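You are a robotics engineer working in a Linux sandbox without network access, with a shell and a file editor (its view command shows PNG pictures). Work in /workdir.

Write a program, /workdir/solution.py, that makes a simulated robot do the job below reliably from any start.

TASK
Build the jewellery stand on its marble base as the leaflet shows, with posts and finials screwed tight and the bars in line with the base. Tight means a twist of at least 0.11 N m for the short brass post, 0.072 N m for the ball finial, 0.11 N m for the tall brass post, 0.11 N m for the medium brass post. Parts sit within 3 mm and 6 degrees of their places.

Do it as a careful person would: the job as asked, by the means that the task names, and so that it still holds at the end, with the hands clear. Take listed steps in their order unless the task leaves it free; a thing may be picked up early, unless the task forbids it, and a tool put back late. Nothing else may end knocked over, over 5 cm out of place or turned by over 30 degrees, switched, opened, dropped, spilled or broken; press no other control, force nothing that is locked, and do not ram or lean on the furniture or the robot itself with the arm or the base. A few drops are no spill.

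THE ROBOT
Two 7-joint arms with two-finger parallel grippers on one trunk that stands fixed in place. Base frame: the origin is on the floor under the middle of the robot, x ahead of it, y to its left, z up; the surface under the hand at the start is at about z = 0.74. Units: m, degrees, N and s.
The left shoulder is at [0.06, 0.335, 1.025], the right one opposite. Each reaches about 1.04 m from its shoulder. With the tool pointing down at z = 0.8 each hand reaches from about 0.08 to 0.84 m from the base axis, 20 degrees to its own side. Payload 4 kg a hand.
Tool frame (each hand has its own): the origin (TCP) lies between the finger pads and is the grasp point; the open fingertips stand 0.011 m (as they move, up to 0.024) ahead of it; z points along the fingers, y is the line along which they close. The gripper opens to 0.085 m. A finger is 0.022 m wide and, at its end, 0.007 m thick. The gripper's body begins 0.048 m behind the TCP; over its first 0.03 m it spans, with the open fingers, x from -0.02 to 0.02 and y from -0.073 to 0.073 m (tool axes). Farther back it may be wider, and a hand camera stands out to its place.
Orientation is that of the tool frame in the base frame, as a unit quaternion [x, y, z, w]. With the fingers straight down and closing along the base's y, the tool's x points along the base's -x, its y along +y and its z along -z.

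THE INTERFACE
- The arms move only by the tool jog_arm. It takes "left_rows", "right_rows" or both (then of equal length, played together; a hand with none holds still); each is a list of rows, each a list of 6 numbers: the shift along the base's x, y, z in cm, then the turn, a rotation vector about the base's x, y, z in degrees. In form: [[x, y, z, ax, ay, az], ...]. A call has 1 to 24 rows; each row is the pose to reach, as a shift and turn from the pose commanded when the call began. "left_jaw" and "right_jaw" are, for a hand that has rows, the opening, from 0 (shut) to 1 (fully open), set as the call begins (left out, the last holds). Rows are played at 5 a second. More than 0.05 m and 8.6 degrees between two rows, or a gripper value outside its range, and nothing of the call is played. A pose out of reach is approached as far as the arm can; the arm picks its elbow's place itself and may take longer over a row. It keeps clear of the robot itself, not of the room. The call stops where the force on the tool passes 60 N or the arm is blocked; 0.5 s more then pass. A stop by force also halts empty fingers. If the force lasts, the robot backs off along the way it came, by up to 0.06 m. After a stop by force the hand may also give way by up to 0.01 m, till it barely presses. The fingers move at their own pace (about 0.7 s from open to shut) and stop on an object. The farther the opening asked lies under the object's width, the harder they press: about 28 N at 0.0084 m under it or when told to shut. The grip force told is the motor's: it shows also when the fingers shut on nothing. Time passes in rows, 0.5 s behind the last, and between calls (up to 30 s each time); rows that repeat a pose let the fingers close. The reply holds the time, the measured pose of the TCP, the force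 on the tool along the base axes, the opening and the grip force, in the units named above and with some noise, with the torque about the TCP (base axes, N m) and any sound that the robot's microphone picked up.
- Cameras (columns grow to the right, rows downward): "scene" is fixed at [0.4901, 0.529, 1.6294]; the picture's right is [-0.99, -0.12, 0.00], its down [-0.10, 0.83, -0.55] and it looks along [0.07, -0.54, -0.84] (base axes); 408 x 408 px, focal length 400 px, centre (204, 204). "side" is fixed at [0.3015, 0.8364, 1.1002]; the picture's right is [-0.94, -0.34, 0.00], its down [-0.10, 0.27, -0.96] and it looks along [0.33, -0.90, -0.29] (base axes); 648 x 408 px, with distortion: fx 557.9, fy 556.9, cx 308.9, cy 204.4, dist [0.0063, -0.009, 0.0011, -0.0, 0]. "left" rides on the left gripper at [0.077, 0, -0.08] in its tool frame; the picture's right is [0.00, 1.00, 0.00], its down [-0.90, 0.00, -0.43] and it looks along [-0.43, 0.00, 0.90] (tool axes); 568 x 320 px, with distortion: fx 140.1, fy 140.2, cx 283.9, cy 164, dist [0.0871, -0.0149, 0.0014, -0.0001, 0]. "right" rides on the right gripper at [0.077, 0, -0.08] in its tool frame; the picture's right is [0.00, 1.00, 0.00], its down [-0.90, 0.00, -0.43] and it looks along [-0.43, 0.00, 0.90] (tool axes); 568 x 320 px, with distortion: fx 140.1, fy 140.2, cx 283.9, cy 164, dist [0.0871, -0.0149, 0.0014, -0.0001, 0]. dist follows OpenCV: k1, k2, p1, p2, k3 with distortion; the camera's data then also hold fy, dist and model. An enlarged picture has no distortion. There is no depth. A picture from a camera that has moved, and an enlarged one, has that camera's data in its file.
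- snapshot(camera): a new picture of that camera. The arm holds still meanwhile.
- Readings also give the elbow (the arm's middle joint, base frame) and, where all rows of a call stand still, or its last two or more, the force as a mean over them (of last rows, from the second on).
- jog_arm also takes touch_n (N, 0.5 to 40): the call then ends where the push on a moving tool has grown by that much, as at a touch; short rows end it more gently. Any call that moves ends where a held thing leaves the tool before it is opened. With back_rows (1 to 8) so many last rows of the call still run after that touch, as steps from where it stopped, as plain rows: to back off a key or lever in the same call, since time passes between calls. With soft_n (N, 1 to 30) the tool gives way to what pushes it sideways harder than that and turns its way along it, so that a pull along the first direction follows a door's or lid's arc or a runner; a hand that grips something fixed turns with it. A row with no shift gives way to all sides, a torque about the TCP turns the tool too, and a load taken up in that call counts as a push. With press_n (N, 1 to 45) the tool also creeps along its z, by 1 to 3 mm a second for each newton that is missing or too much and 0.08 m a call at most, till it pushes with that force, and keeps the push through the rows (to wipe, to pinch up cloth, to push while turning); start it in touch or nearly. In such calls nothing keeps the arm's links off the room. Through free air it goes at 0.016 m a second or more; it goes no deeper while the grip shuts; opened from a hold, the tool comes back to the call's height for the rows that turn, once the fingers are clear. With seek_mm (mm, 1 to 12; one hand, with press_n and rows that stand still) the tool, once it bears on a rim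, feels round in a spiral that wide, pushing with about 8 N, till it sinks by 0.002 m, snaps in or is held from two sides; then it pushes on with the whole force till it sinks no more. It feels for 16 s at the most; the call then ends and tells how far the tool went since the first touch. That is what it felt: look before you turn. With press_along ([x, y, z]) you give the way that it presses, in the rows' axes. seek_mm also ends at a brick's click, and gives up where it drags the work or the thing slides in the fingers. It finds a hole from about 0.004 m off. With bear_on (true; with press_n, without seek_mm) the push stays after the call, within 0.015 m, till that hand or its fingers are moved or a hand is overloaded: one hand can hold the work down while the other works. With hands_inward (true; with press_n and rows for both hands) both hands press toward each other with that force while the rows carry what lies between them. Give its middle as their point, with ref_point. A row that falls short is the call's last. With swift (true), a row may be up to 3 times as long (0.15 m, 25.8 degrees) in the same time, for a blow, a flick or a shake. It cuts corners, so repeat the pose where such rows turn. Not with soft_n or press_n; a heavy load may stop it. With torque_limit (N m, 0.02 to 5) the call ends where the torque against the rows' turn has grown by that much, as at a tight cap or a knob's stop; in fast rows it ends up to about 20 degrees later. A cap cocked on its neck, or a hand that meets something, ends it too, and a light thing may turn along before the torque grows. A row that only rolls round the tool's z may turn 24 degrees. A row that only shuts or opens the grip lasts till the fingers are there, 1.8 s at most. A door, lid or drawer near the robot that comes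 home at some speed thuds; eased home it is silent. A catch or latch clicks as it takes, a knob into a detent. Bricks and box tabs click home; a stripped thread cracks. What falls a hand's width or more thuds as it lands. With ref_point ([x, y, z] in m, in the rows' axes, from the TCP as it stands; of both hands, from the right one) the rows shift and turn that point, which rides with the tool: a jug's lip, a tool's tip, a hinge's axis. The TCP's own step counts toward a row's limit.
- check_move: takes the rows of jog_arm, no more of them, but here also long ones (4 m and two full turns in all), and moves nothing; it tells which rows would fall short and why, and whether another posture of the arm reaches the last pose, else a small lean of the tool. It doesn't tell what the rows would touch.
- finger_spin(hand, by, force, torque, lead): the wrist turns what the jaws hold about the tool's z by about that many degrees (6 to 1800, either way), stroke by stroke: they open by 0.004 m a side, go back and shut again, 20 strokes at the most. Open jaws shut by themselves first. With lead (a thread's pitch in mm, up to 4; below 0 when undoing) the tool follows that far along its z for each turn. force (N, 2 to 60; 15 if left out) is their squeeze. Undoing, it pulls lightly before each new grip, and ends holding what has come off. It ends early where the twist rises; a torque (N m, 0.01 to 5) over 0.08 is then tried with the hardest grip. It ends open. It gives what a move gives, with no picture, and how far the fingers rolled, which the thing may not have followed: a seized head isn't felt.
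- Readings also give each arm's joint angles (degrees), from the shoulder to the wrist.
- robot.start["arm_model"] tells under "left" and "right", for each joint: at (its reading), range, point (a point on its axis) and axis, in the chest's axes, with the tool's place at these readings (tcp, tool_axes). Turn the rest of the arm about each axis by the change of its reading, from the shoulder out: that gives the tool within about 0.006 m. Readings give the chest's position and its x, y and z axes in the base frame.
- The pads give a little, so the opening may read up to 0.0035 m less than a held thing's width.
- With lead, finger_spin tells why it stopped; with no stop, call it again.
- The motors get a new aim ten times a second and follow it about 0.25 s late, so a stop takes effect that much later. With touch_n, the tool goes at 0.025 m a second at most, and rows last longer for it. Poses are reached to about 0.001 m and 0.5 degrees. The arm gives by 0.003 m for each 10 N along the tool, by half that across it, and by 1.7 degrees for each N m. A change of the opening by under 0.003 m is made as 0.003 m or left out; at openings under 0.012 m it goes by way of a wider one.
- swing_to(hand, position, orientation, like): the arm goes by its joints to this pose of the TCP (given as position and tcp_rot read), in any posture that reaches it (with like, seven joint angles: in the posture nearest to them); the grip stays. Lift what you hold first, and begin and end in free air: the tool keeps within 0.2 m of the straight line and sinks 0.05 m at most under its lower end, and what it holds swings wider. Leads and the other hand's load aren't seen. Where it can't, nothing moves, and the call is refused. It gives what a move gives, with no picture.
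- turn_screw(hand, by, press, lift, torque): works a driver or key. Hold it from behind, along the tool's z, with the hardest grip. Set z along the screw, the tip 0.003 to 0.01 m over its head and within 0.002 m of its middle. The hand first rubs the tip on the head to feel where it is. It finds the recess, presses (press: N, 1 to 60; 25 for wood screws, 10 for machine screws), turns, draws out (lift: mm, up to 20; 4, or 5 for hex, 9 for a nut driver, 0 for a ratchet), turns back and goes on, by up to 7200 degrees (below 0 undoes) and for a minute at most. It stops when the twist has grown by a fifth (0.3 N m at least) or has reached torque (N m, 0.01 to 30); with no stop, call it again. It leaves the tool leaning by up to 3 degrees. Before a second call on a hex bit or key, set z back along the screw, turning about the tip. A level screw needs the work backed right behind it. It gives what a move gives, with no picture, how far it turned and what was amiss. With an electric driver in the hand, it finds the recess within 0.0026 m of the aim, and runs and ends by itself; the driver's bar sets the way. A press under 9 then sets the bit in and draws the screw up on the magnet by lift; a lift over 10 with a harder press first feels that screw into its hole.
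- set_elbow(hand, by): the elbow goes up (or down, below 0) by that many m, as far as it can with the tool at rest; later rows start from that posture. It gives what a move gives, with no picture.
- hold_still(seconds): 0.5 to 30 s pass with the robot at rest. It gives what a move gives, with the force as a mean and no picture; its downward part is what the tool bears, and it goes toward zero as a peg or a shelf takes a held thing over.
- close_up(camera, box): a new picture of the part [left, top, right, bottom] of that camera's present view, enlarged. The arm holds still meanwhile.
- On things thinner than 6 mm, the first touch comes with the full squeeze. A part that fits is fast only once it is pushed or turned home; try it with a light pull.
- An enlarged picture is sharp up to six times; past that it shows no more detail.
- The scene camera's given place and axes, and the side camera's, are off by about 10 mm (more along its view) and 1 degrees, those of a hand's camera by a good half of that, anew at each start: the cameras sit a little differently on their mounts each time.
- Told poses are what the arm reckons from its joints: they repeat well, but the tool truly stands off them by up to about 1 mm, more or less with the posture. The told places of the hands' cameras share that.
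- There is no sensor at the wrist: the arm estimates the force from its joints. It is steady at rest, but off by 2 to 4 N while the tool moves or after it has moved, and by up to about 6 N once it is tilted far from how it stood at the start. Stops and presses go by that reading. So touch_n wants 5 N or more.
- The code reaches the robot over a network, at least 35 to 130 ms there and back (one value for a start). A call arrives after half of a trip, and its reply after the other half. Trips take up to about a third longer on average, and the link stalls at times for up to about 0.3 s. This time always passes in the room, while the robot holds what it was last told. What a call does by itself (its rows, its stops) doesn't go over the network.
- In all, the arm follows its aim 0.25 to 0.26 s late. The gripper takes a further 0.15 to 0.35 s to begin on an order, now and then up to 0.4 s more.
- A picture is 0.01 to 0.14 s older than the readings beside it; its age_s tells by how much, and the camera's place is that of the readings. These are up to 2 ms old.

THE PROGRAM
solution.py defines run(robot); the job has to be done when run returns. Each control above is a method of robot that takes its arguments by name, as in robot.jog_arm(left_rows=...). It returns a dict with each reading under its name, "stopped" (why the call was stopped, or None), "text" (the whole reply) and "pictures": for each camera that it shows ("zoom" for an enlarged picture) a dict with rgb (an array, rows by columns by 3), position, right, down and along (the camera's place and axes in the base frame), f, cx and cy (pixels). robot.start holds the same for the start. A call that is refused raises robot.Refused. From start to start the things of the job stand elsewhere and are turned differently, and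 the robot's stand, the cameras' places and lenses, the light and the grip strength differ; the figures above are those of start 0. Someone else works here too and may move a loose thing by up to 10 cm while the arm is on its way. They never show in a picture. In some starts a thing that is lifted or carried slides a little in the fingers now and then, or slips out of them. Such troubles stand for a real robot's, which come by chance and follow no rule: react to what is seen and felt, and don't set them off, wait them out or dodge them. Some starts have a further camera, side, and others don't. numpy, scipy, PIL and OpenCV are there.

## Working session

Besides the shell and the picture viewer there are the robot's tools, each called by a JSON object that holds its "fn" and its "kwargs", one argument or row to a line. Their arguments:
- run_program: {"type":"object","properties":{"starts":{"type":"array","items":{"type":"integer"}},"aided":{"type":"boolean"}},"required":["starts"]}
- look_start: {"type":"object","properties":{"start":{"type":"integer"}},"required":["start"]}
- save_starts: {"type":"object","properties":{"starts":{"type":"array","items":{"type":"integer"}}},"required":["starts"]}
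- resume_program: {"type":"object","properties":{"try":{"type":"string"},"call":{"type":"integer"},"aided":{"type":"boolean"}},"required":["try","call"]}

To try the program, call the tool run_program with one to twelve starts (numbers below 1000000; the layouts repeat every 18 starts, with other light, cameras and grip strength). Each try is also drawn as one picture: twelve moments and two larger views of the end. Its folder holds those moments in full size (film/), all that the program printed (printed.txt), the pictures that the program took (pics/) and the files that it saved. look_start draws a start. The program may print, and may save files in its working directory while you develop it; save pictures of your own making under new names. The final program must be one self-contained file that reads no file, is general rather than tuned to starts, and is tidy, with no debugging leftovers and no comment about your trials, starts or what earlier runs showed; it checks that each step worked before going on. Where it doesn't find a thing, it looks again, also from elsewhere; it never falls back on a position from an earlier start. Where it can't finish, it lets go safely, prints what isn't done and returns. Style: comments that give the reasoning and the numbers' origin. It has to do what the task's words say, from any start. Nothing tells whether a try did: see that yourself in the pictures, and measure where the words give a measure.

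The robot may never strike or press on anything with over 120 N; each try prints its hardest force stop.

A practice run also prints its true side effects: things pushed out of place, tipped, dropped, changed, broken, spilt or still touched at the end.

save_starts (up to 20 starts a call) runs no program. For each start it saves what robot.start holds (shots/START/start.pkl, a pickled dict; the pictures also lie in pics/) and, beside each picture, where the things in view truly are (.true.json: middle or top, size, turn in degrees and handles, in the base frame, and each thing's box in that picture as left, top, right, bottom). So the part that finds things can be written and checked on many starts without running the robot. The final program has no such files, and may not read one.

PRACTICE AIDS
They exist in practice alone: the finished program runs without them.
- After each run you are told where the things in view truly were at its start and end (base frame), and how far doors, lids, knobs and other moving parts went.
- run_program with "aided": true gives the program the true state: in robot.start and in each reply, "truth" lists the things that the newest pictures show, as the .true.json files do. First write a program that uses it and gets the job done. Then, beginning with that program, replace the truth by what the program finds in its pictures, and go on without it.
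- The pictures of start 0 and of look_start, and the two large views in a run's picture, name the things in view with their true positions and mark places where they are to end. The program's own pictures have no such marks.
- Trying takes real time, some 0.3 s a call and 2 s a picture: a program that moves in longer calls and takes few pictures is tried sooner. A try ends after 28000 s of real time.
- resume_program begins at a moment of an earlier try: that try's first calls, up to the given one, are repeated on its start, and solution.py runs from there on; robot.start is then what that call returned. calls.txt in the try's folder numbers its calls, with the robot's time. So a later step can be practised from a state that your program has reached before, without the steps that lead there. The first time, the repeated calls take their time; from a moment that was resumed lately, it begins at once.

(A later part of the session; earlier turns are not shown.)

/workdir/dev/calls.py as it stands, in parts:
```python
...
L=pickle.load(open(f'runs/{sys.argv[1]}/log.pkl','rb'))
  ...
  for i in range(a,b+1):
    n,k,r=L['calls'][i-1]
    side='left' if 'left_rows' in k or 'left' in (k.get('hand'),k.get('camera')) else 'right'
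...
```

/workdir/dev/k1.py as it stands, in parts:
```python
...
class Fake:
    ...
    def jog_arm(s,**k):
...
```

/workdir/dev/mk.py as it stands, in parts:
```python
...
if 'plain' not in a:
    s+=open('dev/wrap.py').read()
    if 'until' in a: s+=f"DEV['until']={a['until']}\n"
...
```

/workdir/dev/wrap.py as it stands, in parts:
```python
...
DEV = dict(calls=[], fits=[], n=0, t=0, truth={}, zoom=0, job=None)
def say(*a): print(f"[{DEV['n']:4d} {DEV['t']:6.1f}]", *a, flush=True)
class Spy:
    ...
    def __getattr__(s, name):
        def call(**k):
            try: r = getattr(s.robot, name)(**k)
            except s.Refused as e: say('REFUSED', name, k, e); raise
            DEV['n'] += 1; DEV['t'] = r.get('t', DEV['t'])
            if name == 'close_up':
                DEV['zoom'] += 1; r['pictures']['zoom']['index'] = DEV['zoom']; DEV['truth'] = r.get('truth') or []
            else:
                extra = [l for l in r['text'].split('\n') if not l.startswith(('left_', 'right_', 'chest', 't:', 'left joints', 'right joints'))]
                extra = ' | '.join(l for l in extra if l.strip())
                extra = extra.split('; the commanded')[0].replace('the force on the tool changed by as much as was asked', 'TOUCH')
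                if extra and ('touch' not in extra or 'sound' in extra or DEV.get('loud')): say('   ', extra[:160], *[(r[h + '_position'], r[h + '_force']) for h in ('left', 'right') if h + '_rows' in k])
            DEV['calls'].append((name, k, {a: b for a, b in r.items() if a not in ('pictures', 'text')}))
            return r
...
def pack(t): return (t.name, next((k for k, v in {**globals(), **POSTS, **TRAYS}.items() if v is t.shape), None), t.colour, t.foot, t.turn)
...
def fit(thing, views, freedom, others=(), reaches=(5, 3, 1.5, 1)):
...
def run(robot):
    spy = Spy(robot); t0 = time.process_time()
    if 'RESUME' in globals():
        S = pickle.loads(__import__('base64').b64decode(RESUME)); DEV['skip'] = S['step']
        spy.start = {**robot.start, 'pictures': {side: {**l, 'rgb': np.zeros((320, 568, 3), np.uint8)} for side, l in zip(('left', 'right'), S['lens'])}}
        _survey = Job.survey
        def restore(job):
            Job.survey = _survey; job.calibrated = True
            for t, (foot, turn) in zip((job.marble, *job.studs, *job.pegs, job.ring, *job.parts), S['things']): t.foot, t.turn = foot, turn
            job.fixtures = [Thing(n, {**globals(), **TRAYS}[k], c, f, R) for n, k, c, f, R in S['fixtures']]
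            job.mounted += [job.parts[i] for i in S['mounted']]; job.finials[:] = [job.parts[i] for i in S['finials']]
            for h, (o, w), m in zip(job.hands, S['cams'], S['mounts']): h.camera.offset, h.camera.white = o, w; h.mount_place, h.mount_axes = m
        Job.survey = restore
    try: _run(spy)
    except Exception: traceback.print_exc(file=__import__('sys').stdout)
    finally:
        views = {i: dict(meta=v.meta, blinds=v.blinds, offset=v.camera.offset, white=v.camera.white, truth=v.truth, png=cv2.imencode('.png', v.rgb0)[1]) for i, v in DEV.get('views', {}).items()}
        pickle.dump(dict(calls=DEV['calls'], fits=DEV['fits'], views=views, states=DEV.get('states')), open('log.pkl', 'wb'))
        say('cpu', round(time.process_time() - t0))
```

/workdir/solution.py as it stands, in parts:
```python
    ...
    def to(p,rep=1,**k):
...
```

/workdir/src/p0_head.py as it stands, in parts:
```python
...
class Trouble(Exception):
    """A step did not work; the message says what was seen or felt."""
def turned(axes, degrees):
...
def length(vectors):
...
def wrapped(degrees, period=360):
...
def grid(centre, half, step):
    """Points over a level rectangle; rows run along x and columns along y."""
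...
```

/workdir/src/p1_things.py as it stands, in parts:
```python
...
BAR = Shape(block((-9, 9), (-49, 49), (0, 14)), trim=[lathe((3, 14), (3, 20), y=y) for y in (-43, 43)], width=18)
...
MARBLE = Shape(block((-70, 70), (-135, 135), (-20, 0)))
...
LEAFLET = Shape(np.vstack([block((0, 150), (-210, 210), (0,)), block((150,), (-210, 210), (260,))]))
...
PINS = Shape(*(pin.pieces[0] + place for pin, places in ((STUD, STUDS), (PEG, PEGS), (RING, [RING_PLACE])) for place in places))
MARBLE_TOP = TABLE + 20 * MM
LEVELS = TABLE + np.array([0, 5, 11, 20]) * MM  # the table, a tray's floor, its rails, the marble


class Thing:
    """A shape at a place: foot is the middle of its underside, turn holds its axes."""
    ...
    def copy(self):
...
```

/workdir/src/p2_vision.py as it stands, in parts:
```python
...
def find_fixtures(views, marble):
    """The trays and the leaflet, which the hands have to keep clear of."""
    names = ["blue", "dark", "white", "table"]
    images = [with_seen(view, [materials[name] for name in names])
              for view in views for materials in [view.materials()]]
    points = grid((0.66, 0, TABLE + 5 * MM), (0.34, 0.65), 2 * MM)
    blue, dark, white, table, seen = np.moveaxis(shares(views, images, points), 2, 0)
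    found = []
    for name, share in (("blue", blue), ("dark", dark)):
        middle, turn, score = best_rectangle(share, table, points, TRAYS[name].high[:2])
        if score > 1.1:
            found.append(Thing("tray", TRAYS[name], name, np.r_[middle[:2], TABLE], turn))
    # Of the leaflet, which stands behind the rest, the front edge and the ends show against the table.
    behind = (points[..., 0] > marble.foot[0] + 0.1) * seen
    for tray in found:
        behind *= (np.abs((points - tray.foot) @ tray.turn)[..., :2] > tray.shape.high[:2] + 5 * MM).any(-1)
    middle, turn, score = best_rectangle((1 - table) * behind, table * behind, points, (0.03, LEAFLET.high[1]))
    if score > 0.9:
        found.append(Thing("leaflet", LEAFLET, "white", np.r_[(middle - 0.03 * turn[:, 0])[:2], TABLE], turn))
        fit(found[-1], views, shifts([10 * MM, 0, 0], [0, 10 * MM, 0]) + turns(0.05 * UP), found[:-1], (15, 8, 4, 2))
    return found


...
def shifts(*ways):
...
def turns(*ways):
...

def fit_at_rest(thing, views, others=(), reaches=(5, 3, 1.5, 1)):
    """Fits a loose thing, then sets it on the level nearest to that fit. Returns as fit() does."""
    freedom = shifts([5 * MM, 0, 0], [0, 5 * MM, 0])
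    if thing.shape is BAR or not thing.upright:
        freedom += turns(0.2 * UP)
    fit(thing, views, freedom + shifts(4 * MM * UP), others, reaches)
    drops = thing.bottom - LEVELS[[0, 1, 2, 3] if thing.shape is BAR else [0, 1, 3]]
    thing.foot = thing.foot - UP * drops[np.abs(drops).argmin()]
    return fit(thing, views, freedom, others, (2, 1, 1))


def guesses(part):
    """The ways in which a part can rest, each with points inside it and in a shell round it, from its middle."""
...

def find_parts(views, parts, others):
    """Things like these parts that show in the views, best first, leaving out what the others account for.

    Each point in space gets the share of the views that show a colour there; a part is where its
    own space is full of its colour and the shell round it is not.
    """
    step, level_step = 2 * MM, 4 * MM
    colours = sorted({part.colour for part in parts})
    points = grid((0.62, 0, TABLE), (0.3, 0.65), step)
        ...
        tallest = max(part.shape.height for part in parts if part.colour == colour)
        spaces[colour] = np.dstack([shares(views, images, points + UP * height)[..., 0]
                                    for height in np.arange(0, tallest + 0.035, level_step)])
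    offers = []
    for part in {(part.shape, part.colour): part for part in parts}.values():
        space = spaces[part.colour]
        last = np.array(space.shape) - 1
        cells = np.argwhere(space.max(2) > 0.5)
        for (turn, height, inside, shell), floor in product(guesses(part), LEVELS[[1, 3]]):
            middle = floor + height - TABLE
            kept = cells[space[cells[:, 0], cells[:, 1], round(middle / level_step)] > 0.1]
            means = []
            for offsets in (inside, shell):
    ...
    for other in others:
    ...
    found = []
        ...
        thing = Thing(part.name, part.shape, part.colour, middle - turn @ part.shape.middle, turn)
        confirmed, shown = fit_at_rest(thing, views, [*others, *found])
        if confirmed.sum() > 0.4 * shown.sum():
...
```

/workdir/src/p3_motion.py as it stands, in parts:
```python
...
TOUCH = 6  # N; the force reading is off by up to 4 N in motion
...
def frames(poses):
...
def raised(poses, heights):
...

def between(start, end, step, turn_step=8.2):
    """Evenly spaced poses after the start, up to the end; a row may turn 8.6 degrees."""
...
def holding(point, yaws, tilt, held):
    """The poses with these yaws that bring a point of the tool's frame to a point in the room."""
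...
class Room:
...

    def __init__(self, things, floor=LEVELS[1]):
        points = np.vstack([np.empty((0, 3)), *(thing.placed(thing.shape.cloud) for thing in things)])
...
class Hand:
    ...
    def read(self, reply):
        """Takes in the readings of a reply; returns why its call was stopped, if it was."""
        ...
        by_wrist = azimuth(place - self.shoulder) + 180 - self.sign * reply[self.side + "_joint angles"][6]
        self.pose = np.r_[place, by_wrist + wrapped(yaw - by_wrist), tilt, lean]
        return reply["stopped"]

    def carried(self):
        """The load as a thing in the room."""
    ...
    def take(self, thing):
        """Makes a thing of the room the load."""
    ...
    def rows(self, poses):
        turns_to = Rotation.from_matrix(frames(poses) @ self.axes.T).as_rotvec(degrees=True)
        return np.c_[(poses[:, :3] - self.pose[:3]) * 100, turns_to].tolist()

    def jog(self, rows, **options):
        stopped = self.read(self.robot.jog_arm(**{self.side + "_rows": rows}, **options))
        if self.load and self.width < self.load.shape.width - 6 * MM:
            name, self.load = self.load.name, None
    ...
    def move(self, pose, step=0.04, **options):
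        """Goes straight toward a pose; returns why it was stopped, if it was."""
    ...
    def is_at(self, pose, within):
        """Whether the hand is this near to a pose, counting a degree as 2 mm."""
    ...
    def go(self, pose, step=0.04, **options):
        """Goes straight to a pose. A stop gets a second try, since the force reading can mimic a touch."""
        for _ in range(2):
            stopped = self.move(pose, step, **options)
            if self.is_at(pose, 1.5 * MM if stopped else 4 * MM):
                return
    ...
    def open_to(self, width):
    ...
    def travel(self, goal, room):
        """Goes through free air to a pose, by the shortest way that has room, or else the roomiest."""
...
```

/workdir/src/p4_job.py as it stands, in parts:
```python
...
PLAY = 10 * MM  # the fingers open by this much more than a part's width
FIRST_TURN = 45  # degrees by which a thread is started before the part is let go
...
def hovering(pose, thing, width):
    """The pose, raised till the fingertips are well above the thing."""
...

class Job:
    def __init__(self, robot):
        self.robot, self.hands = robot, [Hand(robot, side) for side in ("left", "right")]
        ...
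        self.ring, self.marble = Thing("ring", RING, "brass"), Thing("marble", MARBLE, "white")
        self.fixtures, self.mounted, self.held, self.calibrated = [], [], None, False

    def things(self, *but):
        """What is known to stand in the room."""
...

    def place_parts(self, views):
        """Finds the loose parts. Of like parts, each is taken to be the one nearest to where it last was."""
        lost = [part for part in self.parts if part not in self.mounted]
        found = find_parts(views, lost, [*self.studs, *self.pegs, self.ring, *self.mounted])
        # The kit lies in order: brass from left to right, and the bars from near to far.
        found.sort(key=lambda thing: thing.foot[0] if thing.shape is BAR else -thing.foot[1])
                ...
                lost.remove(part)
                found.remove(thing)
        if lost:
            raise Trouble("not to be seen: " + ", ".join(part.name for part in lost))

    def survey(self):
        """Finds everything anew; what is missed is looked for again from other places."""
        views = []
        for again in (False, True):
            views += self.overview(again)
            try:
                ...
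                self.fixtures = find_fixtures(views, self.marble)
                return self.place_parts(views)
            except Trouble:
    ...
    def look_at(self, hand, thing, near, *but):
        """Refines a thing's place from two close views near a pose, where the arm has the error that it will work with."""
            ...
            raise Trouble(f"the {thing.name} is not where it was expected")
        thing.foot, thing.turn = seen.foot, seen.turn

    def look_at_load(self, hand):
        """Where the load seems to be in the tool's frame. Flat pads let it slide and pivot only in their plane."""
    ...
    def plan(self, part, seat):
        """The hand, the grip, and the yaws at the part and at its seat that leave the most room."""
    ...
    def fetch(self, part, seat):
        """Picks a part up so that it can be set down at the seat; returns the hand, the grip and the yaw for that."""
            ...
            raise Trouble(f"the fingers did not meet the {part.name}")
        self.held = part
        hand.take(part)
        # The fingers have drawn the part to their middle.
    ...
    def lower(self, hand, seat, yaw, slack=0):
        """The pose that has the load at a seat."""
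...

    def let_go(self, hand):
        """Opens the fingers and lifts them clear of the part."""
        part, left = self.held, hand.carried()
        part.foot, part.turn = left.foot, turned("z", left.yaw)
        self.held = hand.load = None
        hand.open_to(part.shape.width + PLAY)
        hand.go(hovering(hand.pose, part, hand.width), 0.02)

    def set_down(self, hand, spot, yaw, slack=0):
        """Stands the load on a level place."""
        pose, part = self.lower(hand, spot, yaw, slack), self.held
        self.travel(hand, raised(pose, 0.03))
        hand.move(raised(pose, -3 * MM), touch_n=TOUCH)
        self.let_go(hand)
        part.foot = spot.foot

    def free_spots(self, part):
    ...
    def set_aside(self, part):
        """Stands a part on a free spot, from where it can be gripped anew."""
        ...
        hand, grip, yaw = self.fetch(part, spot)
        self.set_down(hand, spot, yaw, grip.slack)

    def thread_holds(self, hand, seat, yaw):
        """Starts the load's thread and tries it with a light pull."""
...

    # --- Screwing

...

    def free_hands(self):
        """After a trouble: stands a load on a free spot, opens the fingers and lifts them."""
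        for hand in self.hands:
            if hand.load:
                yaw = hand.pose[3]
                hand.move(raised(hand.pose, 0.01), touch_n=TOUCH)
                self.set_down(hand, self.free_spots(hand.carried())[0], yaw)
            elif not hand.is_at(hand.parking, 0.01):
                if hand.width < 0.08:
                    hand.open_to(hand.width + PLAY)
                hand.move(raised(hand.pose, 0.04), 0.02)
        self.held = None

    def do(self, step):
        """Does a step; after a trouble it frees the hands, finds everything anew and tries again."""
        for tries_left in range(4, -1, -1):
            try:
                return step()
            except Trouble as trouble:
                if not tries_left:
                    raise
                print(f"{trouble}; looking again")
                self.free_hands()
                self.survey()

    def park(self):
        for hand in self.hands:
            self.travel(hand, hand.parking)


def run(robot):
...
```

```bash
cd /workdir && cp -r src tmp/src_v1 && python - <<'E'
import re
def sub(f,a,b,n=1):
    s=open(f).read(); assert s.count(a)>=1,(f,a); assert n!=1 or s.count(a)==1,(f,a,s.count(a)); open(f,'w').write(s.replace(a,b))
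f='src/p3_motion.py'
sub(f,'def between(start, end, step, turn_step=8.2):','def between(start, end, step, turn_step=7.7):')
sub(f,'''        self.pose = np.r_[place, by_wrist + wrapped(yaw - by_wrist), tilt, lean]
''','''        self.pose = np.r_[place, by_wrist + wrapped(yaw - by_wrist), tilt, lean]
        self.aim = place, self.axes  # the commanded pose, from which rows count
''')
sub(f,'''        turns_to = Rotation.from_matrix(frames(poses) @ self.axes.T).as_rotvec(degrees=True)
        return np.c_[(poses[:, :3] - self.pose[:3]) * 100, turns_to].tolist()

    def jog(self, rows, **options):
        stopped = self.read(self.robot.jog_arm(**{self.side + "_rows": rows}, **options))
''','''        turns_to = Rotation.from_matrix(frames(poses) @ self.aim[1].T).as_rotvec(degrees=True)
        return np.c_[(poses[:, :3] - self.aim[0]) * 100, turns_to].tolist()

    def jog(self, rows, **options):
        place = self.aim[0] + np.array(rows[-1][:3]) / 100
        axes = Rotation.from_rotvec(rows[-1][3:], degrees=True).as_matrix() @ self.aim[1]
        stopped = self.read(self.robot.jog_arm(**{self.side + "_rows": rows}, **options))
        # The arm misses each pose by up to 1 mm and 0.5 degrees, which must not be carried into the next move.
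        shift, turn = place - self.pose[:3], Rotation.from_matrix(axes @ self.axes.T).as_rotvec()
        if not stopped and length(shift) < 1.5 * MM and length(turn) < np.radians(1):
            self.aim = self.pose[:3] + 0.7 * shift, Rotation.from_rotvec(0.7 * turn).as_matrix() @ self.axes
''')
sub(f,'''        """Goes straight to a pose. A stop gets a second try, since the force reading can mimic a touch."""
        for _ in range(2):
            stopped = self.move(pose, step, **options)
            if self.is_at(pose, 1.5 * MM if stopped else 4 * MM):''','''        """Goes straight to a pose. A stop gets further tries, since the force reading can mimic a touch."""
        for _ in range(3):
            stopped = self.move(pose, step, **options)
            if self.is_at(pose, 1.5 * MM if stopped else 3 * MM):''')

f='src/p2_vision.py'
sub(f,'''def fit_at_rest(thing, views, others=(), reaches=(5, 3, 1.5, 1)):
    """Fits a loose thing, then sets it on the level nearest to that fit. Returns as fit() does."""
    freedom = shifts([5 * MM, 0, 0], [0, 5 * MM, 0])
    if thing.shape is BAR or not thing.upright:
        freedom += turns(0.2 * UP)
    fit(thing, views, freedom + shifts(4 * MM * UP), others, reaches)
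    drops = thing.bottom - LEVELS[[0, 1, 2, 3] if thing.shape is BAR else [0, 1, 3]]
    thing.foot''','''def floor_under(point, bases):
    """The level at this point: that of the marble, of a tray's floor or of the table."""
    for base in bases:
        if base.shape is not LEAFLET and (np.abs((point - base.foot) @ base.turn) < base.shape.high)[:2].all():
            return MARBLE_TOP if base.shape is MARBLE else TRAY_FLOOR
    return TABLE


def fit_at_rest(thing, views, others, bases):
    """Fits a loose thing, then sets it on what bears it. Returns as fit() does."""
    freedom = shifts([5 * MM, 0, 0], [0, 5 * MM, 0])
    if thing.shape is BAR or not thing.upright:
        freedom += turns(0.2 * UP)
    fit(thing, views, freedom + shifts(4 * MM * UP), others)
    drops = thing.bottom - np.array([floor_under(thing.middle, bases)] + [TRAY_RAILS] * (thing.shape is BAR))
    thing.foot''')
sub(f,'def find_parts(views, parts, others):','def find_parts(views, parts, others, bases):')
sub(f,'product(guesses(part), LEVELS[[1, 3]])','product(guesses(part), (TRAY_FLOOR, MARBLE_TOP))')
sub(f,'fit_at_rest(thing, views, [*others, *found])','fit_at_rest(thing, views, [*others, *found], bases)')
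sub(f,'grid((0.66, 0, TABLE + 5 * MM)','grid((0.66, 0, TRAY_FLOOR)')
sub('src/p1_things.py','''MARBLE_TOP = TABLE + 20 * MM
LEVELS = TABLE + np.array([0, 5, 11, 20]) * MM  # the table, a tray's floor, its rails, the marble
''','''TRAY_FLOOR, TRAY_RAILS, MARBLE_TOP = TABLE + np.array([5, 11, 20]) * MM
''')
sub('src/p3_motion.py','floor=LEVELS[1]','floor=TRAY_FLOOR')

f='src/p4_job.py'
sub(f,'''        self.fixtures, self.mounted, self.held, self.calibrated = [], [], None, False
''','''        self.fixtures, self.mounted, self.calibrated = [], [], False
        self.held = self.origin = None  # the part in a hand, and the pose in which that hand took it
        self.due = None  # the part that is being mounted, and its seat
''')
sub(f,'''    def place_parts(self, views):
        """Finds the loose parts. Of like parts, each is taken to be the one nearest to where it last was."""
        lost = [part for part in self.parts if part not in self.mounted]
        found = find_parts(views, lost, [*self.studs, *self.pegs, self.ring, *self.mounted])
''','''    def place_parts(self, views, again):
        """Finds the loose parts. Of like parts, each is taken to be the one nearest to where it last was."""
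        lost = [part for part in self.parts if part not in self.mounted]
        built = [*self.studs, *self.pegs, self.ring, *self.mounted]
        # What shows at the seat of the part that is due is judged last, as a part standing on that seat.
        seats = [self.due[1]] if self.due and not again else []
        found = find_parts(views, lost, built + seats, [self.marble, *self.fixtures])
''')
sub(f,'''                found.remove(thing)
        if lost:
''','''                found.remove(thing)
        if self.due and self.due[0] in lost:
            part, seat = self.due
            confirmed, shown = fit(seat.copy(), views, shifts(*2 * MM * np.eye(3)), built)
            if confirmed.sum() > 0.4 * shown.sum():
                part.foot, part.turn = seat.foot, seat.turn
                lost.remove(part)
        if lost:
''')
sub(f,'return self.place_parts(views)','return self.place_parts(views, again)')
sub(f,'''        thing.foot, thing.turn = seen.foot, seen.turn

    def look_at_load''','''        # Heights are seen to 2 mm and a little too high, so the known one is kept unless it is clearly wrong.
        rise = seen.foot[2] - thing.foot[2] - MM
        thing.foot, thing.turn = seen.foot - UP * (MM + rise * (abs(rise) < 2.5 * MM)), seen.turn

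    def look_at_load''')
sub(f,'''        self.held = part
        hand.take(part)''','''        self.held, self.origin = part, pose
        hand.take(part)''')
sub(f,'''        part, left = self.held, hand.carried()
        part.foot, part.turn = left.foot, turned("z", left.yaw)
        self.held = hand.load = None
        hand.open_to(part.shape.width + PLAY)
        hand.go(hovering(hand.pose, part, hand.width), 0.02)

    def set_down(self, hand, spot, yaw, slack=0):
        """Stands the load on a level place."""
        pose, part = self.lower(hand, spot, yaw, slack), self.held
        self.travel(hand, raised(pose, 0.03))
        hand.move(raised(pose, -3 * MM), touch_n=TOUCH)
        self.let_go(hand)
        part.foot = spot.foot
''','''        part, self.held, hand.load = self.held, None, None
        part.foot, part.turn = place.foot, place.turn
        hand.open_to(part.shape.width + PLAY)
        hand.go(hovering(hand.pose, part, hand.width), 0.02)

    def set_down(self, hand, pose, place):
        """Lowers the load onto a level place, which this pose brings it to."""
        self.travel(hand, raised(pose, 0.03))
        for _ in range(2):
            if hand.pose[2] > pose[2] + 2 * MM:
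                hand.move(raised(pose, -3 * MM), touch_n=TOUCH)
        self.let_go(hand, place)
''')
sub(f,'''    def let_go(self, hand):
        """Opens the fingers and lifts them clear of the part."""''','''    def let_go(self, hand, place):
        """Leaves the load at a place, and lifts the fingers clear of it."""''')
sub(f,'self.set_down(hand, spot, yaw, grip.slack)','self.set_down(hand, self.lower(hand, spot, yaw, grip.slack), spot)')
s=open(f).read()
a=s.index('    def thread_holds'); b=s.index('    # --- Screwing')
s=s[:a]+'''    def thread_holds(self, hand, yaw):
        """Starts the load's thread and tries it with a light pull; the marble would lift at 14 N."""
        hand.jog(hand.rows(self.lower(hand, hand.carried(), yaw - np.linspace(0, FIRST_TURN, 7)[1:])))
        level = hand.pose[2]
        hand.move(raised(hand.pose, 3.5 * MM), touch_n=TOUCH)
        return hand.pose[2] - level < 1.7 * MM

    def insert(self, hand, onto, rise, yaw):
        """Lowers the load onto a pin or into a ring, by sight and then by feel. Returns whether it belongs there."""
        part, caught = self.held, self.held.shape.thread * MM
        for attempt in range(4):
            seat = self.seat(part, onto, rise)
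            entry = max(thing.top for thing in self.things(self.marble) if length((thing.foot - seat.foot)[:2]) < 0.01) - seat.foot[2]
            self.look_at(hand, onto, raised(self.lower(hand, seat, yaw), entry + 0.015), *self.posts)
            seat = self.seat(part, onto, rise)
            self.travel(hand, raised(self.lower(hand, seat, yaw), entry + 0.015))
            self.look_at_load(hand)
            hand.go(raised(self.lower(hand, seat, yaw), entry + 5 * MM), touch_n=TOUCH)
            for _ in range(2):
                stopped = hand.move(raised(self.lower(hand, seat, yaw), caught - 3.5 * MM), touch_n=TOUCH)
                short = hand.carried().foot[2] - seat.foot[2] - caught
                if short < 1.5 * MM or not stopped:
                    break
            # A part that is halfway down its pin is on it; a thread is known by its hold alone.
            if attempt and short > (-2.5 * MM if caught else entry / 2):
                hand.jog([[0] * 6] * 3, press_n=10, seek_mm=5, press_along=[0, 0, -1])
                short = hand.carried().foot[2] - seat.foot[2] - caught
            if short > -2.5 * MM and self.thread_holds(hand, yaw) if caught else short < entry / 2:
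                return True
            hand.go(raised(hand.pose, entry + 0.015 - caught - short), 0.02)
            if short < -2.5 * MM:
                return False
        raise Trouble(f"the {part.name} does not go onto the {onto.name}")

    def seat(self, part, onto, rise):
        """The part as it is to sit on another thing."""
        return Thing(part.name, part.shape, part.colour, onto.foot + UP * rise, self.marble.turn)

    def sits(self, part, seat, within):
        """Whether the part, as last seen, is this near to its seat, or to where its thread starts."""
        off = part.foot - seat.foot
        return part.upright and length(off[:2]) < within and -within < off[2] < within + part.shape.thread * MM

    def mount(self, part, onto, rise=0):
        """Brings a part to its seat. Returns False, with the part back where it was, if its thread does not take there."""
        self.due = part, self.seat(part, onto, rise)
        if not self.sits(*self.due, 4 * MM):
            if not part.upright or not self.plan(*self.due):
                self.set_aside(part)
            hand, _, yaw = self.fetch(*self.due)
            if not self.insert(hand, onto, rise, yaw):
                self.set_down(hand, self.origin, part)
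                return False
            self.let_go(hand, self.seat(part, onto, rise + part.shape.thread * MM))
        else:
            hand = self.hands[int(part.foot[1] < 0)]
            self.travel(hand, hovering(holding(part.foot, 180, 0, UP * 0.05), part, hand.width))
        self.look_at(hand, part, hand.pose)
        if not self.sits(part, self.seat(part, onto, rise), 2.5 * MM):
            raise Trouble(f"the {part.name} does not sit on the {onto.name}")
        self.mounted.append(part)
        self.due = None
        return True

'''+s[b:]
a=s.index('    def free_hands'); b=s.index('    def park(self)')
s=s[:a]+'''    def free_hands(self):
        """After a trouble: puts a load back where it was taken, opens the fingers and lifts them."""
        for hand in self.hands:
            if hand.load:
                level = hand.pose[2]
                hand.move(raised(hand.pose, 0.025), touch_n=10)
                if hand.pose[2] > level + 5 * MM:
                    self.set_down(hand, self.origin, self.held)
                else:  # a thread has taken it
                    self.let_go(hand, hand.carried())
            elif not hand.is_at(hand.parking, 0.01):
                if hand.width < 0.08:
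                    hand.open_to(hand.width + PLAY)
                hand.move(raised(hand.pose, 0.04), 0.02)
        self.held = None

    def do(self, step):
        """Does a step; after a trouble it frees the hands, finds everything anew and tries again."""
        for attempt in range(ATTEMPTS):
            try:
                if attempt:
                    self.free_hands()
                    self.survey()
                return step()
            except Trouble as trouble:
                if attempt == ATTEMPTS - 1:
                    raise
                print(f"{trouble}; looking again")

'''+s[b:]
s=s.replace('''class Job:
''','''ATTEMPTS = 6  # at each step


class Job:
''')
open(f,'w').write(s)

f='dev/wrap.py'
sub(f,'''def say(*a): print(f"[{DEV['n']:4d} {DEV['t']:6.1f}]", *a, flush=True)''','''LOG = open('log.txt', 'w'); _print = print
def say(*a): _print(f"[{DEV['n']:4d} {DEV['t']:6.1f}]", *a, flush=True, file=LOG)
def print(*a): say('PRINT', *a); _print(f"[{DEV['t']:.0f}]", ' '.join(map(str, a))[:150])''')
sub(f,"traceback.print_exc(file=__import__('sys').stdout)","print(traceback.format_exc()[-150:]); say(traceback.format_exc())")
sub(f,"if a not in ('pictures', 'text')}))","if a not in ('pictures', 'text')}, DEV['job'] and [h.load and pack(h.load) for h in DEV['job'].hands]))")
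sub('dev/calls.py',"n,k,r=L['calls'][i-1]","n,k,r=L['calls'][i-1][:3]")
E
grep -n "LEVELS" src/*; sed -i 's/for j in (\x27a\x27)//' dev/k1.py; python dev/k1.py '[0,2]'
```

```text
0 ([], array([0., 0., 0.]))
   col:l0 col:l0 col:l0 sho:l-6 [l290] med:l6 [r290] tal:l0 [l290] bar:r6 bar:r0 bar:r0 fin:l0 [l120] [l120] fin:l6 [l295] [l295] fin:l0 [l295] [l295] pin:r12 tea:r12 cre:r0 pot:r0 lid:r0
   sim 1277 calls 717 pics 180 cpu 34
2 ([], array([0., 0., 0.]))
   cre:l-34>61 col:l0 col:l0 col:l0 sho:l-6 [l290] med:l6 [r290] tal:l0 [l290] bar:r6 bar:r0 bar:r0 fin:l0 [l120] [l120] fin:l6 [l295] [l295] fin:l0 [l295] [l295] pin:r12 tea:r12 cre:l24 pot:r0 lid:r0
   sim 1299 calls 729 pics 183 cpu 33
```

```bash
cd /workdir && python - <<'E'
def sub(f,a,b,n=1):
    s=open(f).read(); assert s.count(a)==1,(f,a,s.count(a)); open(f,'w').write(s.replace(a,b))
f='src/p4_job.py'
sub(f,'''        if not self.sits(*self.due, 4 * MM):
            if not part''','''        if self.sits(*self.due, 4 * MM):
            hand = self.hands[int(part.foot[1] < 0)]
            near = hovering(holding(part.foot, 180, 0, 0 * UP), part, hand.width)
        else:
            if not part''')
sub(f,'''        else:
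            hand = self.hands[int(part.foot[1] < 0)]
            self.travel(hand, hovering(holding(part.foot, 180, 0, UP * 0.05), part, hand.width))
        self.look_at(hand, part, hand.pose)
''','''            near = hand.pose
        self.look_at(hand, part, near)
''')
E
python dev/mk.py
```

```text
(no output)
```

{"fn": "run_program", "kwargs": {
  "starts": [36,22,20,31],
  "aided": true
}}

```text
start 36: the program ran to its end; ended at 194 s after 98 calls; force stops 0; side effects: none; picture: runs/022_start36/film.png
truly, at the start (base frame, m): brass collar middle [0.537, 0.35, 0.75], turned -90.0 degrees; walnut bar middle [0.508, -0.27, 0.761], turned -90.0 degrees; brass collar middle [0.537, 0.29, 0.75], turned -90.0 degrees; walnut bar middle [0.555, -0.27, 0.761], turned -90.0 degrees; brass collar middle [0.537, 0.23, 0.75], turned -90.0 degrees; walnut bar middle [0.602, -0.27, 0.761], turned -90.0 degrees; ring cone middle [0.654, -0.33, 0.773], turned -90.0 degrees; ring cone middle [0.654, -0.21, 0.773], turned -90.0 degrees; ring cone middle [0.67, -0.28, 0.773], turned -68.0 degrees; trinket pot middle [0.725, -0.315, 0.758], turned -90.0 degrees; trinket pot lid middle [0.725, -0.225, 0.758], turned -90.0 degrees; short brass post middle [0.702, 0.29, 0.785], turned -90.0 degrees; ball finial middle [0.617, 0.35, 0.757], turned -90.0 degrees; tall brass post middle [0.702, 0.23, 0.82], turned -90.0 degrees; ball finial middle [0.617, 0.29, 0.757], turned -90.0 degrees; medium brass post middle [0.702, 0.35, 0.803], turned -90.0 degrees
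truly, at the end (base frame, m): brass collar middle [0.537, 0.35, 0.75], turned -90.0 degrees; walnut bar middle [0.508, -0.27, 0.761], turned -90.0 degrees; brass collar middle [0.537, 0.29, 0.75], turned -90.0 degrees; walnut bar middle [0.555, -0.27, 0.761], turned -90.0 degrees; brass collar middle [0.537, 0.23, 0.75], turned -90.0 degrees; walnut bar middle [0.602, -0.27, 0.761], turned -90.0 degrees; ring cone middle [0.654, -0.33, 0.773], turned -90.0 degrees; ring cone middle [0.654, -0.21, 0.773], turned -90.0 degrees; ring cone middle [0.67, -0.28, 0.773], turned -68.0 degrees; trinket pot middle [0.725, -0.315, 0.758], turned -90.0 degrees; trinket pot lid middle [0.725, -0.225, 0.758], turned -90.0 degrees; short brass post middle [0.702, 0.29, 0.785], turned -90.0 degrees; ball finial middle [0.617, 0.35, 0.757], turned -90.0 degrees; tall brass post middle [0.702, 0.23, 0.82], turned -90.0 degrees; ball finial middle [0.617, 0.29, 0.757], turned -90.0 degrees; medium brass post middle [0.702, 0.35, 0.803], turned -90.0 degrees
[158] Stopped: not to be seen: collar, collar, collar, short post, tall post, medium post, finial, finial, finial. Not done: finding the parts; standing up

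start 22: the program ran to its end; ended at 529 s after 301 calls; force stops 0; side effects: none; picture: runs/022_start22/film.png
truly, at the start (base frame, m): brass collar middle [0.57, 0.3, 0.75], turned -90.0 degrees; walnut bar middle [0.558, -0.32, 0.761], turned -90.0 degrees; brass collar middle [0.57, 0.24, 0.75], turned -90.0 degrees; walnut bar middle [0.605, -0.32, 0.761], turned -90.0 degrees; brass collar middle [0.57, 0.18, 0.75], turned -90.0 degrees; walnut bar middle [0.652, -0.32, 0.761], turned -90.0 degrees; ring cone middle [0.704, -0.38, 0.773], turned -90.0 degrees; ring cone middle [0.704, -0.26, 0.773], turned -90.0 degrees; ring cone middle [0.704, -0.32, 0.773], turned -90.0 degrees; trinket pot middle [0.775, -0.365, 0.758], turned -90.0 degrees; trinket pot lid middle [0.775, -0.275, 0.758], turned -90.0 degrees; short brass post middle [0.735, 0.24, 0.785], turned -90.0 degrees; ball finial middle [0.65, 0.3, 0.757], turned -90.0 degrees; tall brass post middle [0.735, 0.18, 0.82], turned -90.0 degrees; ball finial middle [0.65, 0.24, 0.757], turned -90.0 degrees; medium brass post middle [0.735, 0.3, 0.803], turned -90.0 degrees
truly, at the end (base frame, m): brass collar middle [0.663, 0.068, 0.765], turned -90.0 degrees; walnut bar middle [0.558, -0.32, 0.761], turned -90.0 degrees; brass collar middle [0.57, 0.24, 0.75], turned -90.0 degrees; walnut bar middle [0.605, -0.32, 0.761], turned -90.0 degrees; brass collar middle [0.57, 0.18, 0.75], turned -90.0 degrees; walnut bar middle [0.652, -0.32, 0.761], turned -90.0 degrees; ring cone middle [0.704, -0.38, 0.773], turned -90.0 degrees; ring cone middle [0.704, -0.26, 0.773], turned -90.0 degrees; ring cone middle [0.704, -0.32, 0.773], turned -90.0 degrees; trinket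 pot middle [0.775, -0.365, 0.758], turned -90.0 degrees; trinket pot lid middle [0.775, -0.275, 0.758], turned -90.0 degrees; short brass post middle [0.735, 0.24, 0.785], turned -90.0 degrees; ball finial middle [0.65, 0.3, 0.757], turned -90.0 degrees; tall brass post middle [0.735, 0.18, 0.82], turned -90.0 degrees; ball finial middle [0.65, 0.24, 0.757], turned -90.0 degrees; medium brass post middle [0.735, 0.3, 0.803], turned -90.0 degrees
[121] the collar is not where it was expected; looking again
[214] the collar is not where it was expected; looking again
[288] the stud is not where it was expected; looking again
[372] the stud is not where it was expected; looking again
[450] the stud is not where it was expected; looking again
[523] Stopped: the collar is not where it was expected. Not done: the left collar; the middle collar; the right collar; the short post, tight; the medium po

start 20: the program ran to its end; ended at 415 s after 196 calls; force stops 0; side effects: none; picture: runs/022_start20/film.png
truly, at the start (base frame, m): brass collar middle [0.538, 0.346, 0.75], turned -91.0 degrees; walnut bar middle [0.508, -0.27, 0.761], turned -90.0 degrees; brass collar middle [0.537, 0.286, 0.75], turned -91.0 degrees; walnut bar middle [0.555, -0.27, 0.761], turned -90.0 degrees; brass collar middle [0.536, 0.226, 0.75], turned -91.0 degrees; walnut bar middle [0.602, -0.27, 0.761], turned -90.0 degrees; ring cone middle [0.654, -0.33, 0.773], turned -90.0 degrees; ring cone middle [0.654, -0.21, 0.773], turned -90.0 degrees; ring cone middle [0.749, -0.095, 0.749], turned -34.0 degrees; trinket pot middle [0.725, -0.315, 0.758], turned -90.0 degrees; trinket pot lid middle [0.725, -0.225, 0.758], turned -90.0 degrees; short brass post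 middle [0.702, 0.283, 0.785], turned -91.0 degrees; ball finial middle [0.618, 0.345, 0.757], turned -91.0 degrees; tall brass post middle [0.701, 0.223, 0.82], turned -91.0 degrees; ball finial middle [0.617, 0.285, 0.757], turned -91.0 degrees; medium brass post middle [0.703, 0.343, 0.803], turned -91.0 degrees
truly, at the end (base frame, m): brass collar middle [0.538, 0.346, 0.75], turned -91.0 degrees; walnut bar middle [0.508, -0.27, 0.761], turned -90.0 degrees; brass collar middle [0.537, 0.286, 0.75], turned -91.0 degrees; walnut bar middle [0.555, -0.27, 0.761], turned -90.0 degrees; brass collar middle [0.536, 0.226, 0.75], turned -91.0 degrees; walnut bar middle [0.602, -0.27, 0.761], turned -90.0 degrees; ring cone middle [0.654, -0.33, 0.773], turned -90.0 degrees; ring cone middle [0.654, -0.21, 0.773], turned -90.0 degrees; ring cone middle [0.749, -0.095, 0.749], turned -34.0 degrees; trinket pot middle [0.725, -0.315, 0.758], turned -90.0 degrees; trinket pot lid middle [0.725, -0.225, 0.758], turned -90.0 degrees; short brass post middle [0.702, 0.283, 0.785], turned -91.0 degrees; ball finial middle [0.618, 0.345, 0.757], turned -91.0 degrees; tall brass post middle [0.701, 0.223, 0.82], turned -91.0 degrees; ball finial middle [0.617, 0.285, 0.757], turned -91.0 degrees; medium brass post middle [0.703, 0.343, 0.803], turned -91.0 degrees
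[118] no hand can take the cream cone from where it is; looking again
[148] no hand can take the cream cone from where it is; looking again
[209] no hand can take the cream cone from where it is; looking again
[266] no hand can take the cream cone from where it is; looking again
[325] no hand can take the cream cone from where it is; looking again
[383] Stopped: no hand can take the cream cone from where it is. Not done: standing up the parts that lie; the left collar; the middle collar; the right col

start 31: the program ran to its end; ended at 659 s after 392 calls; force stops 0; side effects: none; picture: runs/022_start31/film.png
truly, at the start (base frame, m): brass collar middle [0.586, 0.352, 0.75], turned -92.0 degrees; walnut bar middle [0.558, -0.27, 0.761], turned -90.0 degrees; brass collar middle [0.584, 0.292, 0.75], turned -92.0 degrees; walnut bar middle [0.605, -0.27, 0.761], turned -90.0 degrees; brass collar middle [0.582, 0.232, 0.75], turned -92.0 degrees; walnut bar middle [0.652, -0.27, 0.761], turned -90.0 degrees; ring cone middle [0.704, -0.33, 0.773], turned -90.0 degrees; ring cone middle [0.704, -0.21, 0.773], turned -90.0 degrees; ring cone middle [0.704, -0.27, 0.773], turned -90.0 degrees; trinket pot middle [0.787, -0.289, 0.758], turned 93.0 degrees; trinket pot lid middle [0.762, -0.217, 0.758], turned 101.0 degrees; short brass post middle [0.749, 0.287, 0.785], turned -92.0 degrees; ball finial middle [0.666, 0.35, 0.757], turned -92.0 degrees; tall brass post middle [0.747, 0.227, 0.82], turned -92.0 degrees; ball finial middle [0.664, 0.29, 0.757], turned -92.0 degrees; medium brass post middle [0.751, 0.347, 0.803], turned -92.0 degrees
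truly, at the end (base frame, m): brass collar middle [0.662, 0.117, 0.765], turned -91.0 degrees; walnut bar middle [0.558, -0.27, 0.761], turned -90.0 degrees; brass collar middle [0.462, 0.001, 0.745], turned -122.0 degrees; walnut bar middle [0.605, -0.27, 0.761], turned -90.0 degrees; brass collar middle [0.662, -0.097, 0.765], turned -91.0 degrees; walnut bar middle [0.652, -0.27, 0.761], turned -90.0 degrees; ring cone middle [0.704, -0.33, 0.773], turned -90.0 degrees; ring cone middle [0.704, -0.21, 0.773], turned -90.0 degrees; ring cone middle [0.704, -0.27, 0.773], turned -90.0 degrees; trinket pot middle [0.787, -0.289, 0.758], turned 93.0 degrees; trinket pot lid middle [0.762, -0.217, 0.758], turned 101.0 degrees; short brass post middle [0.749, 0.287, 0.785], turned -92.0 degrees; ball finial middle [0.666, 0.35, 0.757], turned -92.0 degrees; tall brass post middle [0.747, 0.227, 0.82], turned -92.0 degrees; ball finial middle [0.664, 0.29, 0.757], turned -92.0 degrees; medium brass post middle [0.751, 0.347, 0.803], turned -92.0 degrees
[186] the collar is not where it was expected; looking again
[282] the collar is not where it was expected; looking again
[365] no hand can take the collar to its place; looking again
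[472] not to be seen: bar; looking again
[578] no hand can take the collar to its place; looking again
[652] Stopped: no hand can take the collar to its place. Not done: the right collar; the short post, tight; the medium post, tight; the tall post, tight; th
```

```bash
cd /workdir && for s in 36 22 20 31; do echo == $s; cut -c1-250 runs/022_start$s/log.txt | head -${N:-28}; done
```

```text
== 36
[  59   84.3]   _marble pins z26 [0.85 0.94 0.94 0.99 0.88 0.94 0.89 0.07 0.17 0.19 0.11 0.23 0.14 0.16] [255 246 226 240 181 204 274 286 113 107 181 197 155 131] moved [5.7 0.1 0. ] 
[  96  158.5] PRINT Stopped: not to be seen: collar, collar, collar, short post, tall post, medium post, finial, finial, finial. Not done: finding the parts; standing up the parts that lie; the left collar; the middle collar; the right collar; the sh
[  98  193.5] cpu 447
== 22
[  59   82.4]   _marble pins z26 [0.81 0.82 0.68 0.6  0.73 0.74 0.7  0.51 0.65 0.83 0.48 0.72 0.39 0.56] [226 208 224 260 188 182 257 297 135 120 178 198 141 156] moved [ 5.1 -0.1  0. ] 
[  59   82.4] SURVEY [ 0.6231 -0.04  ] -0.5 [('tray', [0.65, 0.24], -1), ('tray', [0.67, -0.32], -1), ('leaflet', [0.804, 0.01], 1)]
[  59   82.4]    short post err [-1.1 -4.3  0.5]; tall post err [-1.3 -4.2  0.5]; medium post err [ 1.1 -5.2  0. ]; finial err [ -1.5 -61.7  -0. ]
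[  60  113.5] STEP 1 standing up the parts that lie
[  61  114.6] STEP 2 the left collar
[  66  120.6]   at collar z28 [0.88 0.22] [200 200] moved [-0.3  1.4  2. ] err [0.1 2.3 2. ]
[  66  120.6] PRINT the collar is not where it was expected; looking again
[  93  149.9] SURVEY [ 0.6231 -0.04  ] -0.5 [('tray', [0.65, 0.24], -1), ('tray', [0.67, -0.32], -1), ('leaflet', [0.804, 0.012], 1)]
[  93  149.9]    short post err [-1.4 -5.1  0.5]; tall post err [-1.  -3.9  0.5]; medium post err [ 1. -6.  0.]; finial err [ -0.7 -60.8  -0. ]
[  99  188.0]   at collar z42 [0.69 0.93] [200 200] moved [ 0.6 -2.4  2.2] err [ 1.  -1.2  2.2]
[ 104  192.5]   at_load collar z43 [0.95] [133] moved [1.1 1.5 0.7] err [1.1 0.4 0.7]
[ 105  193.6] FETCHED collar left tilt 0 shift 0.0 yaw 90 90 w 0.0304
[ 111  200.2]   at stud z45 [0.79 0.76] [77 78] moved [ 0.3 -0.3  1.9] 
[ 113  201.2]   at_load collar z46 [1.] [118] moved [0.9 0.7 2. ] err [ 1.6 -1.1  1.9]
[ 115  204.3]     stopped in row 1 (left hand): TOUCH ([0.6634, 0.0661, 0.7855], [-1.1, 0.7, -0.5])
[ 115  204.3] INSERTED True [ 0.  -0.8 -0.4]
[ 125  213.7]   at collar z48 [0.92 0.34] [200 200] moved [-0.2 -0.3  1.4] err [ 0.2 -1.5  1.4]
[ 125  213.7] PRINT the collar is not where it was expected; looking again
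[ 152  242.3] SURVEY [ 0.6231 -0.04  ] -0.5 [('tray', [0.65, 0.24], -1), ('tray', [0.67, -0.32], -1), ('leaflet', [0.804, 0.012], 1)]
[ 152  242.3]    collar err [-4.  4.  0.]; short post err [-1.5 -4.5  0.5]; tall post err [-1.1 -3.4  0.5]; medium post err [ 0.7 -5.2  0. ]; finial err [ -1.  -60.6  -0. ]
[ 158  279.3]   at collar z62 [0.94 0.58] [93 95] moved [ 4.  -3.7  0.8] err [-0.   0.4  0.8]
[ 163  284.5]   at_load collar z63 [1.] [63] moved [1.1 0.2 1.4] err [1.1 0.6 1.4]
[ 164  285.7] FETCHED collar left tilt 0 shift 0.0 yaw 135 135 w 0.0315
[ 168  288.4]   at stud z65 [0.06 0.32] [77 65] moved [-3.   5.7 -0.4] 
[ 168  288.4] PRINT the stud is not where it was expected; looking again
[ 171  294.2]     stopped in row 1 (left hand): TOUCH ([0.5702, 0.1804, 0.7707], [-1.2, 0.8, 0.1])
[ 198  323.0] SURVEY [ 0.6231 -0.04  ] -0.5 [('tray', [0.65, 0.24], -1), ('tray', [0.67, -0.32], -1), ('leaflet', [0.803, 0.011], 1)]
[ 198  323.0]    short post err [-1.3 -5.   0.5]; tall post err [-1.  -4.2  0.5]; medium post err [ 0.9 -5.7  0. ]; finial err [ -0.4 -61.1  -0. ]
== 20
[  59   86.3]   _marble pins z26 [0.78 0.67 0.73 0.58 0.74 0.63 0.63 0.8  0.93 0.9  0.92 0.85 0.86 0.91] [290 238 222 233 184 202 260 295 137 129 185 201 147 154] moved [3.1 0.3 0. ] 
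[  59   86.3] SURVEY [0.5731 0.0105] -0.1 [('tray', [0.616, 0.286], -1), ('tray', [0.62, -0.27], -1), ('leaflet', [0.786, 0.007], 0)]
[  59   86.3]    finial err [ -0.5 -59.2  -0. ]; cream cone LYING err [ 0.8 -0.9  1.1] tilt 104
[  60  117.6] STEP 1 standing up the parts that lie
[  60  117.6] PRINT no hand can take the cream cone from where it is; looking again
[  86  147.9] SURVEY [0.5731 0.0105] -0.1 [('tray', [0.616, 0.286], -1), ('tray', [0.62, -0.27], -1), ('leaflet', [0.786, 0.007], 0)]
[  86  147.9]    finial err [ -0.3 -59.3  -0. ]; cream cone LYING err [ 0.7 -0.8  1.1] tilt 104
[  86  147.9] PRINT no hand can take the cream cone from where it is; looking again
[ 113  208.8] SURVEY [0.5731 0.0105] -0.1 [('tray', [0.616, 0.286], -1), ('tray', [0.62, -0.27], -1), ('leaflet', [0.786, 0.007], 0)]
[ 113  208.8]    finial err [ -0.4 -59.5  -0. ]; cream cone LYING err [ 0.7 -1.   1.1] tilt 104
[ 113  208.8] PRINT no hand can take the cream cone from where it is; looking again
[ 140  266.2] SURVEY [0.5731 0.0105] -0.1 [('tray', [0.616, 0.286], -1), ('tray', [0.62, -0.27], -1), ('leaflet', [0.786, 0.007], 0)]
[ 140  266.2]    finial err [ -0.1 -59.5  -0. ]; cream cone LYING err [ 0.8 -0.7  1.1] tilt 104
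[ 140  266.2] PRINT no hand can take the cream cone from where it is; looking again
[ 167  324.8] SURVEY [0.5731 0.0105] -0.1 [('tray', [0.616, 0.286], -1), ('tray', [0.62, -0.27], -1), ('leaflet', [0.786, 0.007], 0)]
[ 167  324.8]    finial err [ -0.2 -59.3  -0. ]; cream cone LYING err [ 0.7 -0.7  1.1] tilt 104
[ 167  324.8] PRINT no hand can take the cream cone from where it is; looking again
[ 194  382.7] SURVEY [0.5731 0.0105] -0.1 [('tray', [0.616, 0.286], -1), ('tray', [0.62, -0.27], -1), ('leaflet', [0.786, 0.007], 0)]
[ 194  382.7]    finial err [ -0.3 -59.6  -0. ]; cream cone LYING err [ 0.9 -0.7  1.1] tilt 104
[ 194  382.7] PRINT Stopped: no hand can take the cream cone from where it is. Not done: standing up the parts that lie; the left collar; the middle collar; the right collar; the short post, tight; the medium post, tight; the tall post, tight; the le
[ 196  415.2] cpu 224
== 31
[  59   82.3]   _marble pins z26 [0.31 0.37 0.44 0.33 0.43 0.46 0.34 0.67 0.98 0.93 0.7  0.73 0.72 0.82] [226 213 227 258 184 217 265 269 115 124 206 210 156 155] moved [0.7 1.1 0. ] 
[  59   82.3] SURVEY [0.6227 0.011 ] 0.5 [('tray', [0.664, 0.29], -1), ('tray', [0.67, -0.27], -1), ('leaflet', [0.838, 0.003], 1)]
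[  59   82.3]    short post err [-1.5  3.8  0.5]; tall post err [0.2 4.3 0.5]; medium post err [-2.8  3.9  0. ]; finial err [-3.4  0.6 -0. ]; finial err [-79.7 -57.5  -0. ]; pink cone err [-2.5 -1.9  0. ]; teal cone err [ 3.4 -1.7  0. ]
[  60  113.5] STEP 1 standing up the parts that lie
[  61  114.6] STEP 2 the left collar
[  66  120.2]   at collar z28 [0.92 0.94] [200 200] moved [1.9 1.1 0.9] err [-0.5  1.2  0.9]
[  71  125.0]   at_load collar z29 [0.93] [133] moved [ 0.3 -0.5  0.1] err [-0.2  0.7  0.1]
[  72  126.4] FETCHED collar left tilt 0 shift 0.0 yaw 270 270 w 0.0307
[  77  131.6]   at stud z31 [0.78 0.77] [83 86] moved [ 1.2 -0.7  0.7] 
[  79  133.4]   at_load collar z32 [1.] [121] moved [ 0.2 -0.6 -0.3] err [ 0.5  1.  -0.4]
[  81  136.7]     stopped in row 1 (left hand): TOUCH ([0.6623, 0.1175, 0.7853], [0.2, 0.2, 2.2])
[  81  136.7] INSERTED True [ 0.4 -0.4  0.1]
[  91  145.4]   at collar z34 [0.96 0.92] [200 200] moved [-0.6 -0.6  1. ] err [-0.7  0.5  1. ]
[  92  146.7] STEP 3 the middle collar
[  97  151.1]   at collar z36 [0.91 0.88] [200 200] moved [0.7 0.7 0.4] err [-0.7  0.8  0.4]
[ 101  155.3]   at_load collar z37 [0.89] [145] moved [ 1.1 -0.5 -1.8] err [ 0.6 -0.5 -1.8]
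[ 102  156.8] FETCHED collar left tilt 0 shift 0.0 yaw 315 285 w 0.0316
[ 107  161.1]   at stud z39 [0.95 0.86] [83 84] moved [ 0.2 -0.3 -0.5] 
[ 109  162.1]   at_load collar z40 [1.] [127] moved [-0.3  0.   0.5] err [-0.1  1.   0.4]
[ 111  165.3]     stopped in row 1 (left hand): TOUCH ([0.6619, 0.0105, 0.7854], [0.6, 0.8, 2.3])
[ 111  165.3] INSERTED True [ 0.  -0.5 -0.2]
[ 121  173.9]   at collar z42 [0.95 0.87] [200 200] moved [-0.6  0.1  0.3] err [-0.8  1.1  0.3]
[ 122  175.2] STEP 4 the right collar
[ 131  185.6]   at collar z44 [0.35 0.88] [165 200] moved [-1.3  1.2  0.9] err [-0.2  1.1  0.9]
[ 131  185.6] PRINT the collar is not where it was expected; looking again
[ 158  214.8] SURVEY [0.6227 0.011 ] 0.5 [('tray', [0.664, 0.29], -1), ('tray', [0.67, -0.27], -1), ('leaflet', [0.837, 0.008], 0)]
[ 158  214.8]    short post err [-1.7  3.5  0.5]; tall post err [-0.2  4.2  0.5]; medium post err [-3.   3.7  0. ]; finial err [-3.3  0.5 -0. ]; finial err [ -0.2 -59.8  -0. ]; pink cone err [-2.8 -1.6  0. ]; teal cone err [ 3.4 -1.6  0. ]
[ 164  252.3]   at collar z58 [0.93 0.95] [200 200] moved [-1.8  1.3  0.4] err [-0.7  1.   0.4]
```

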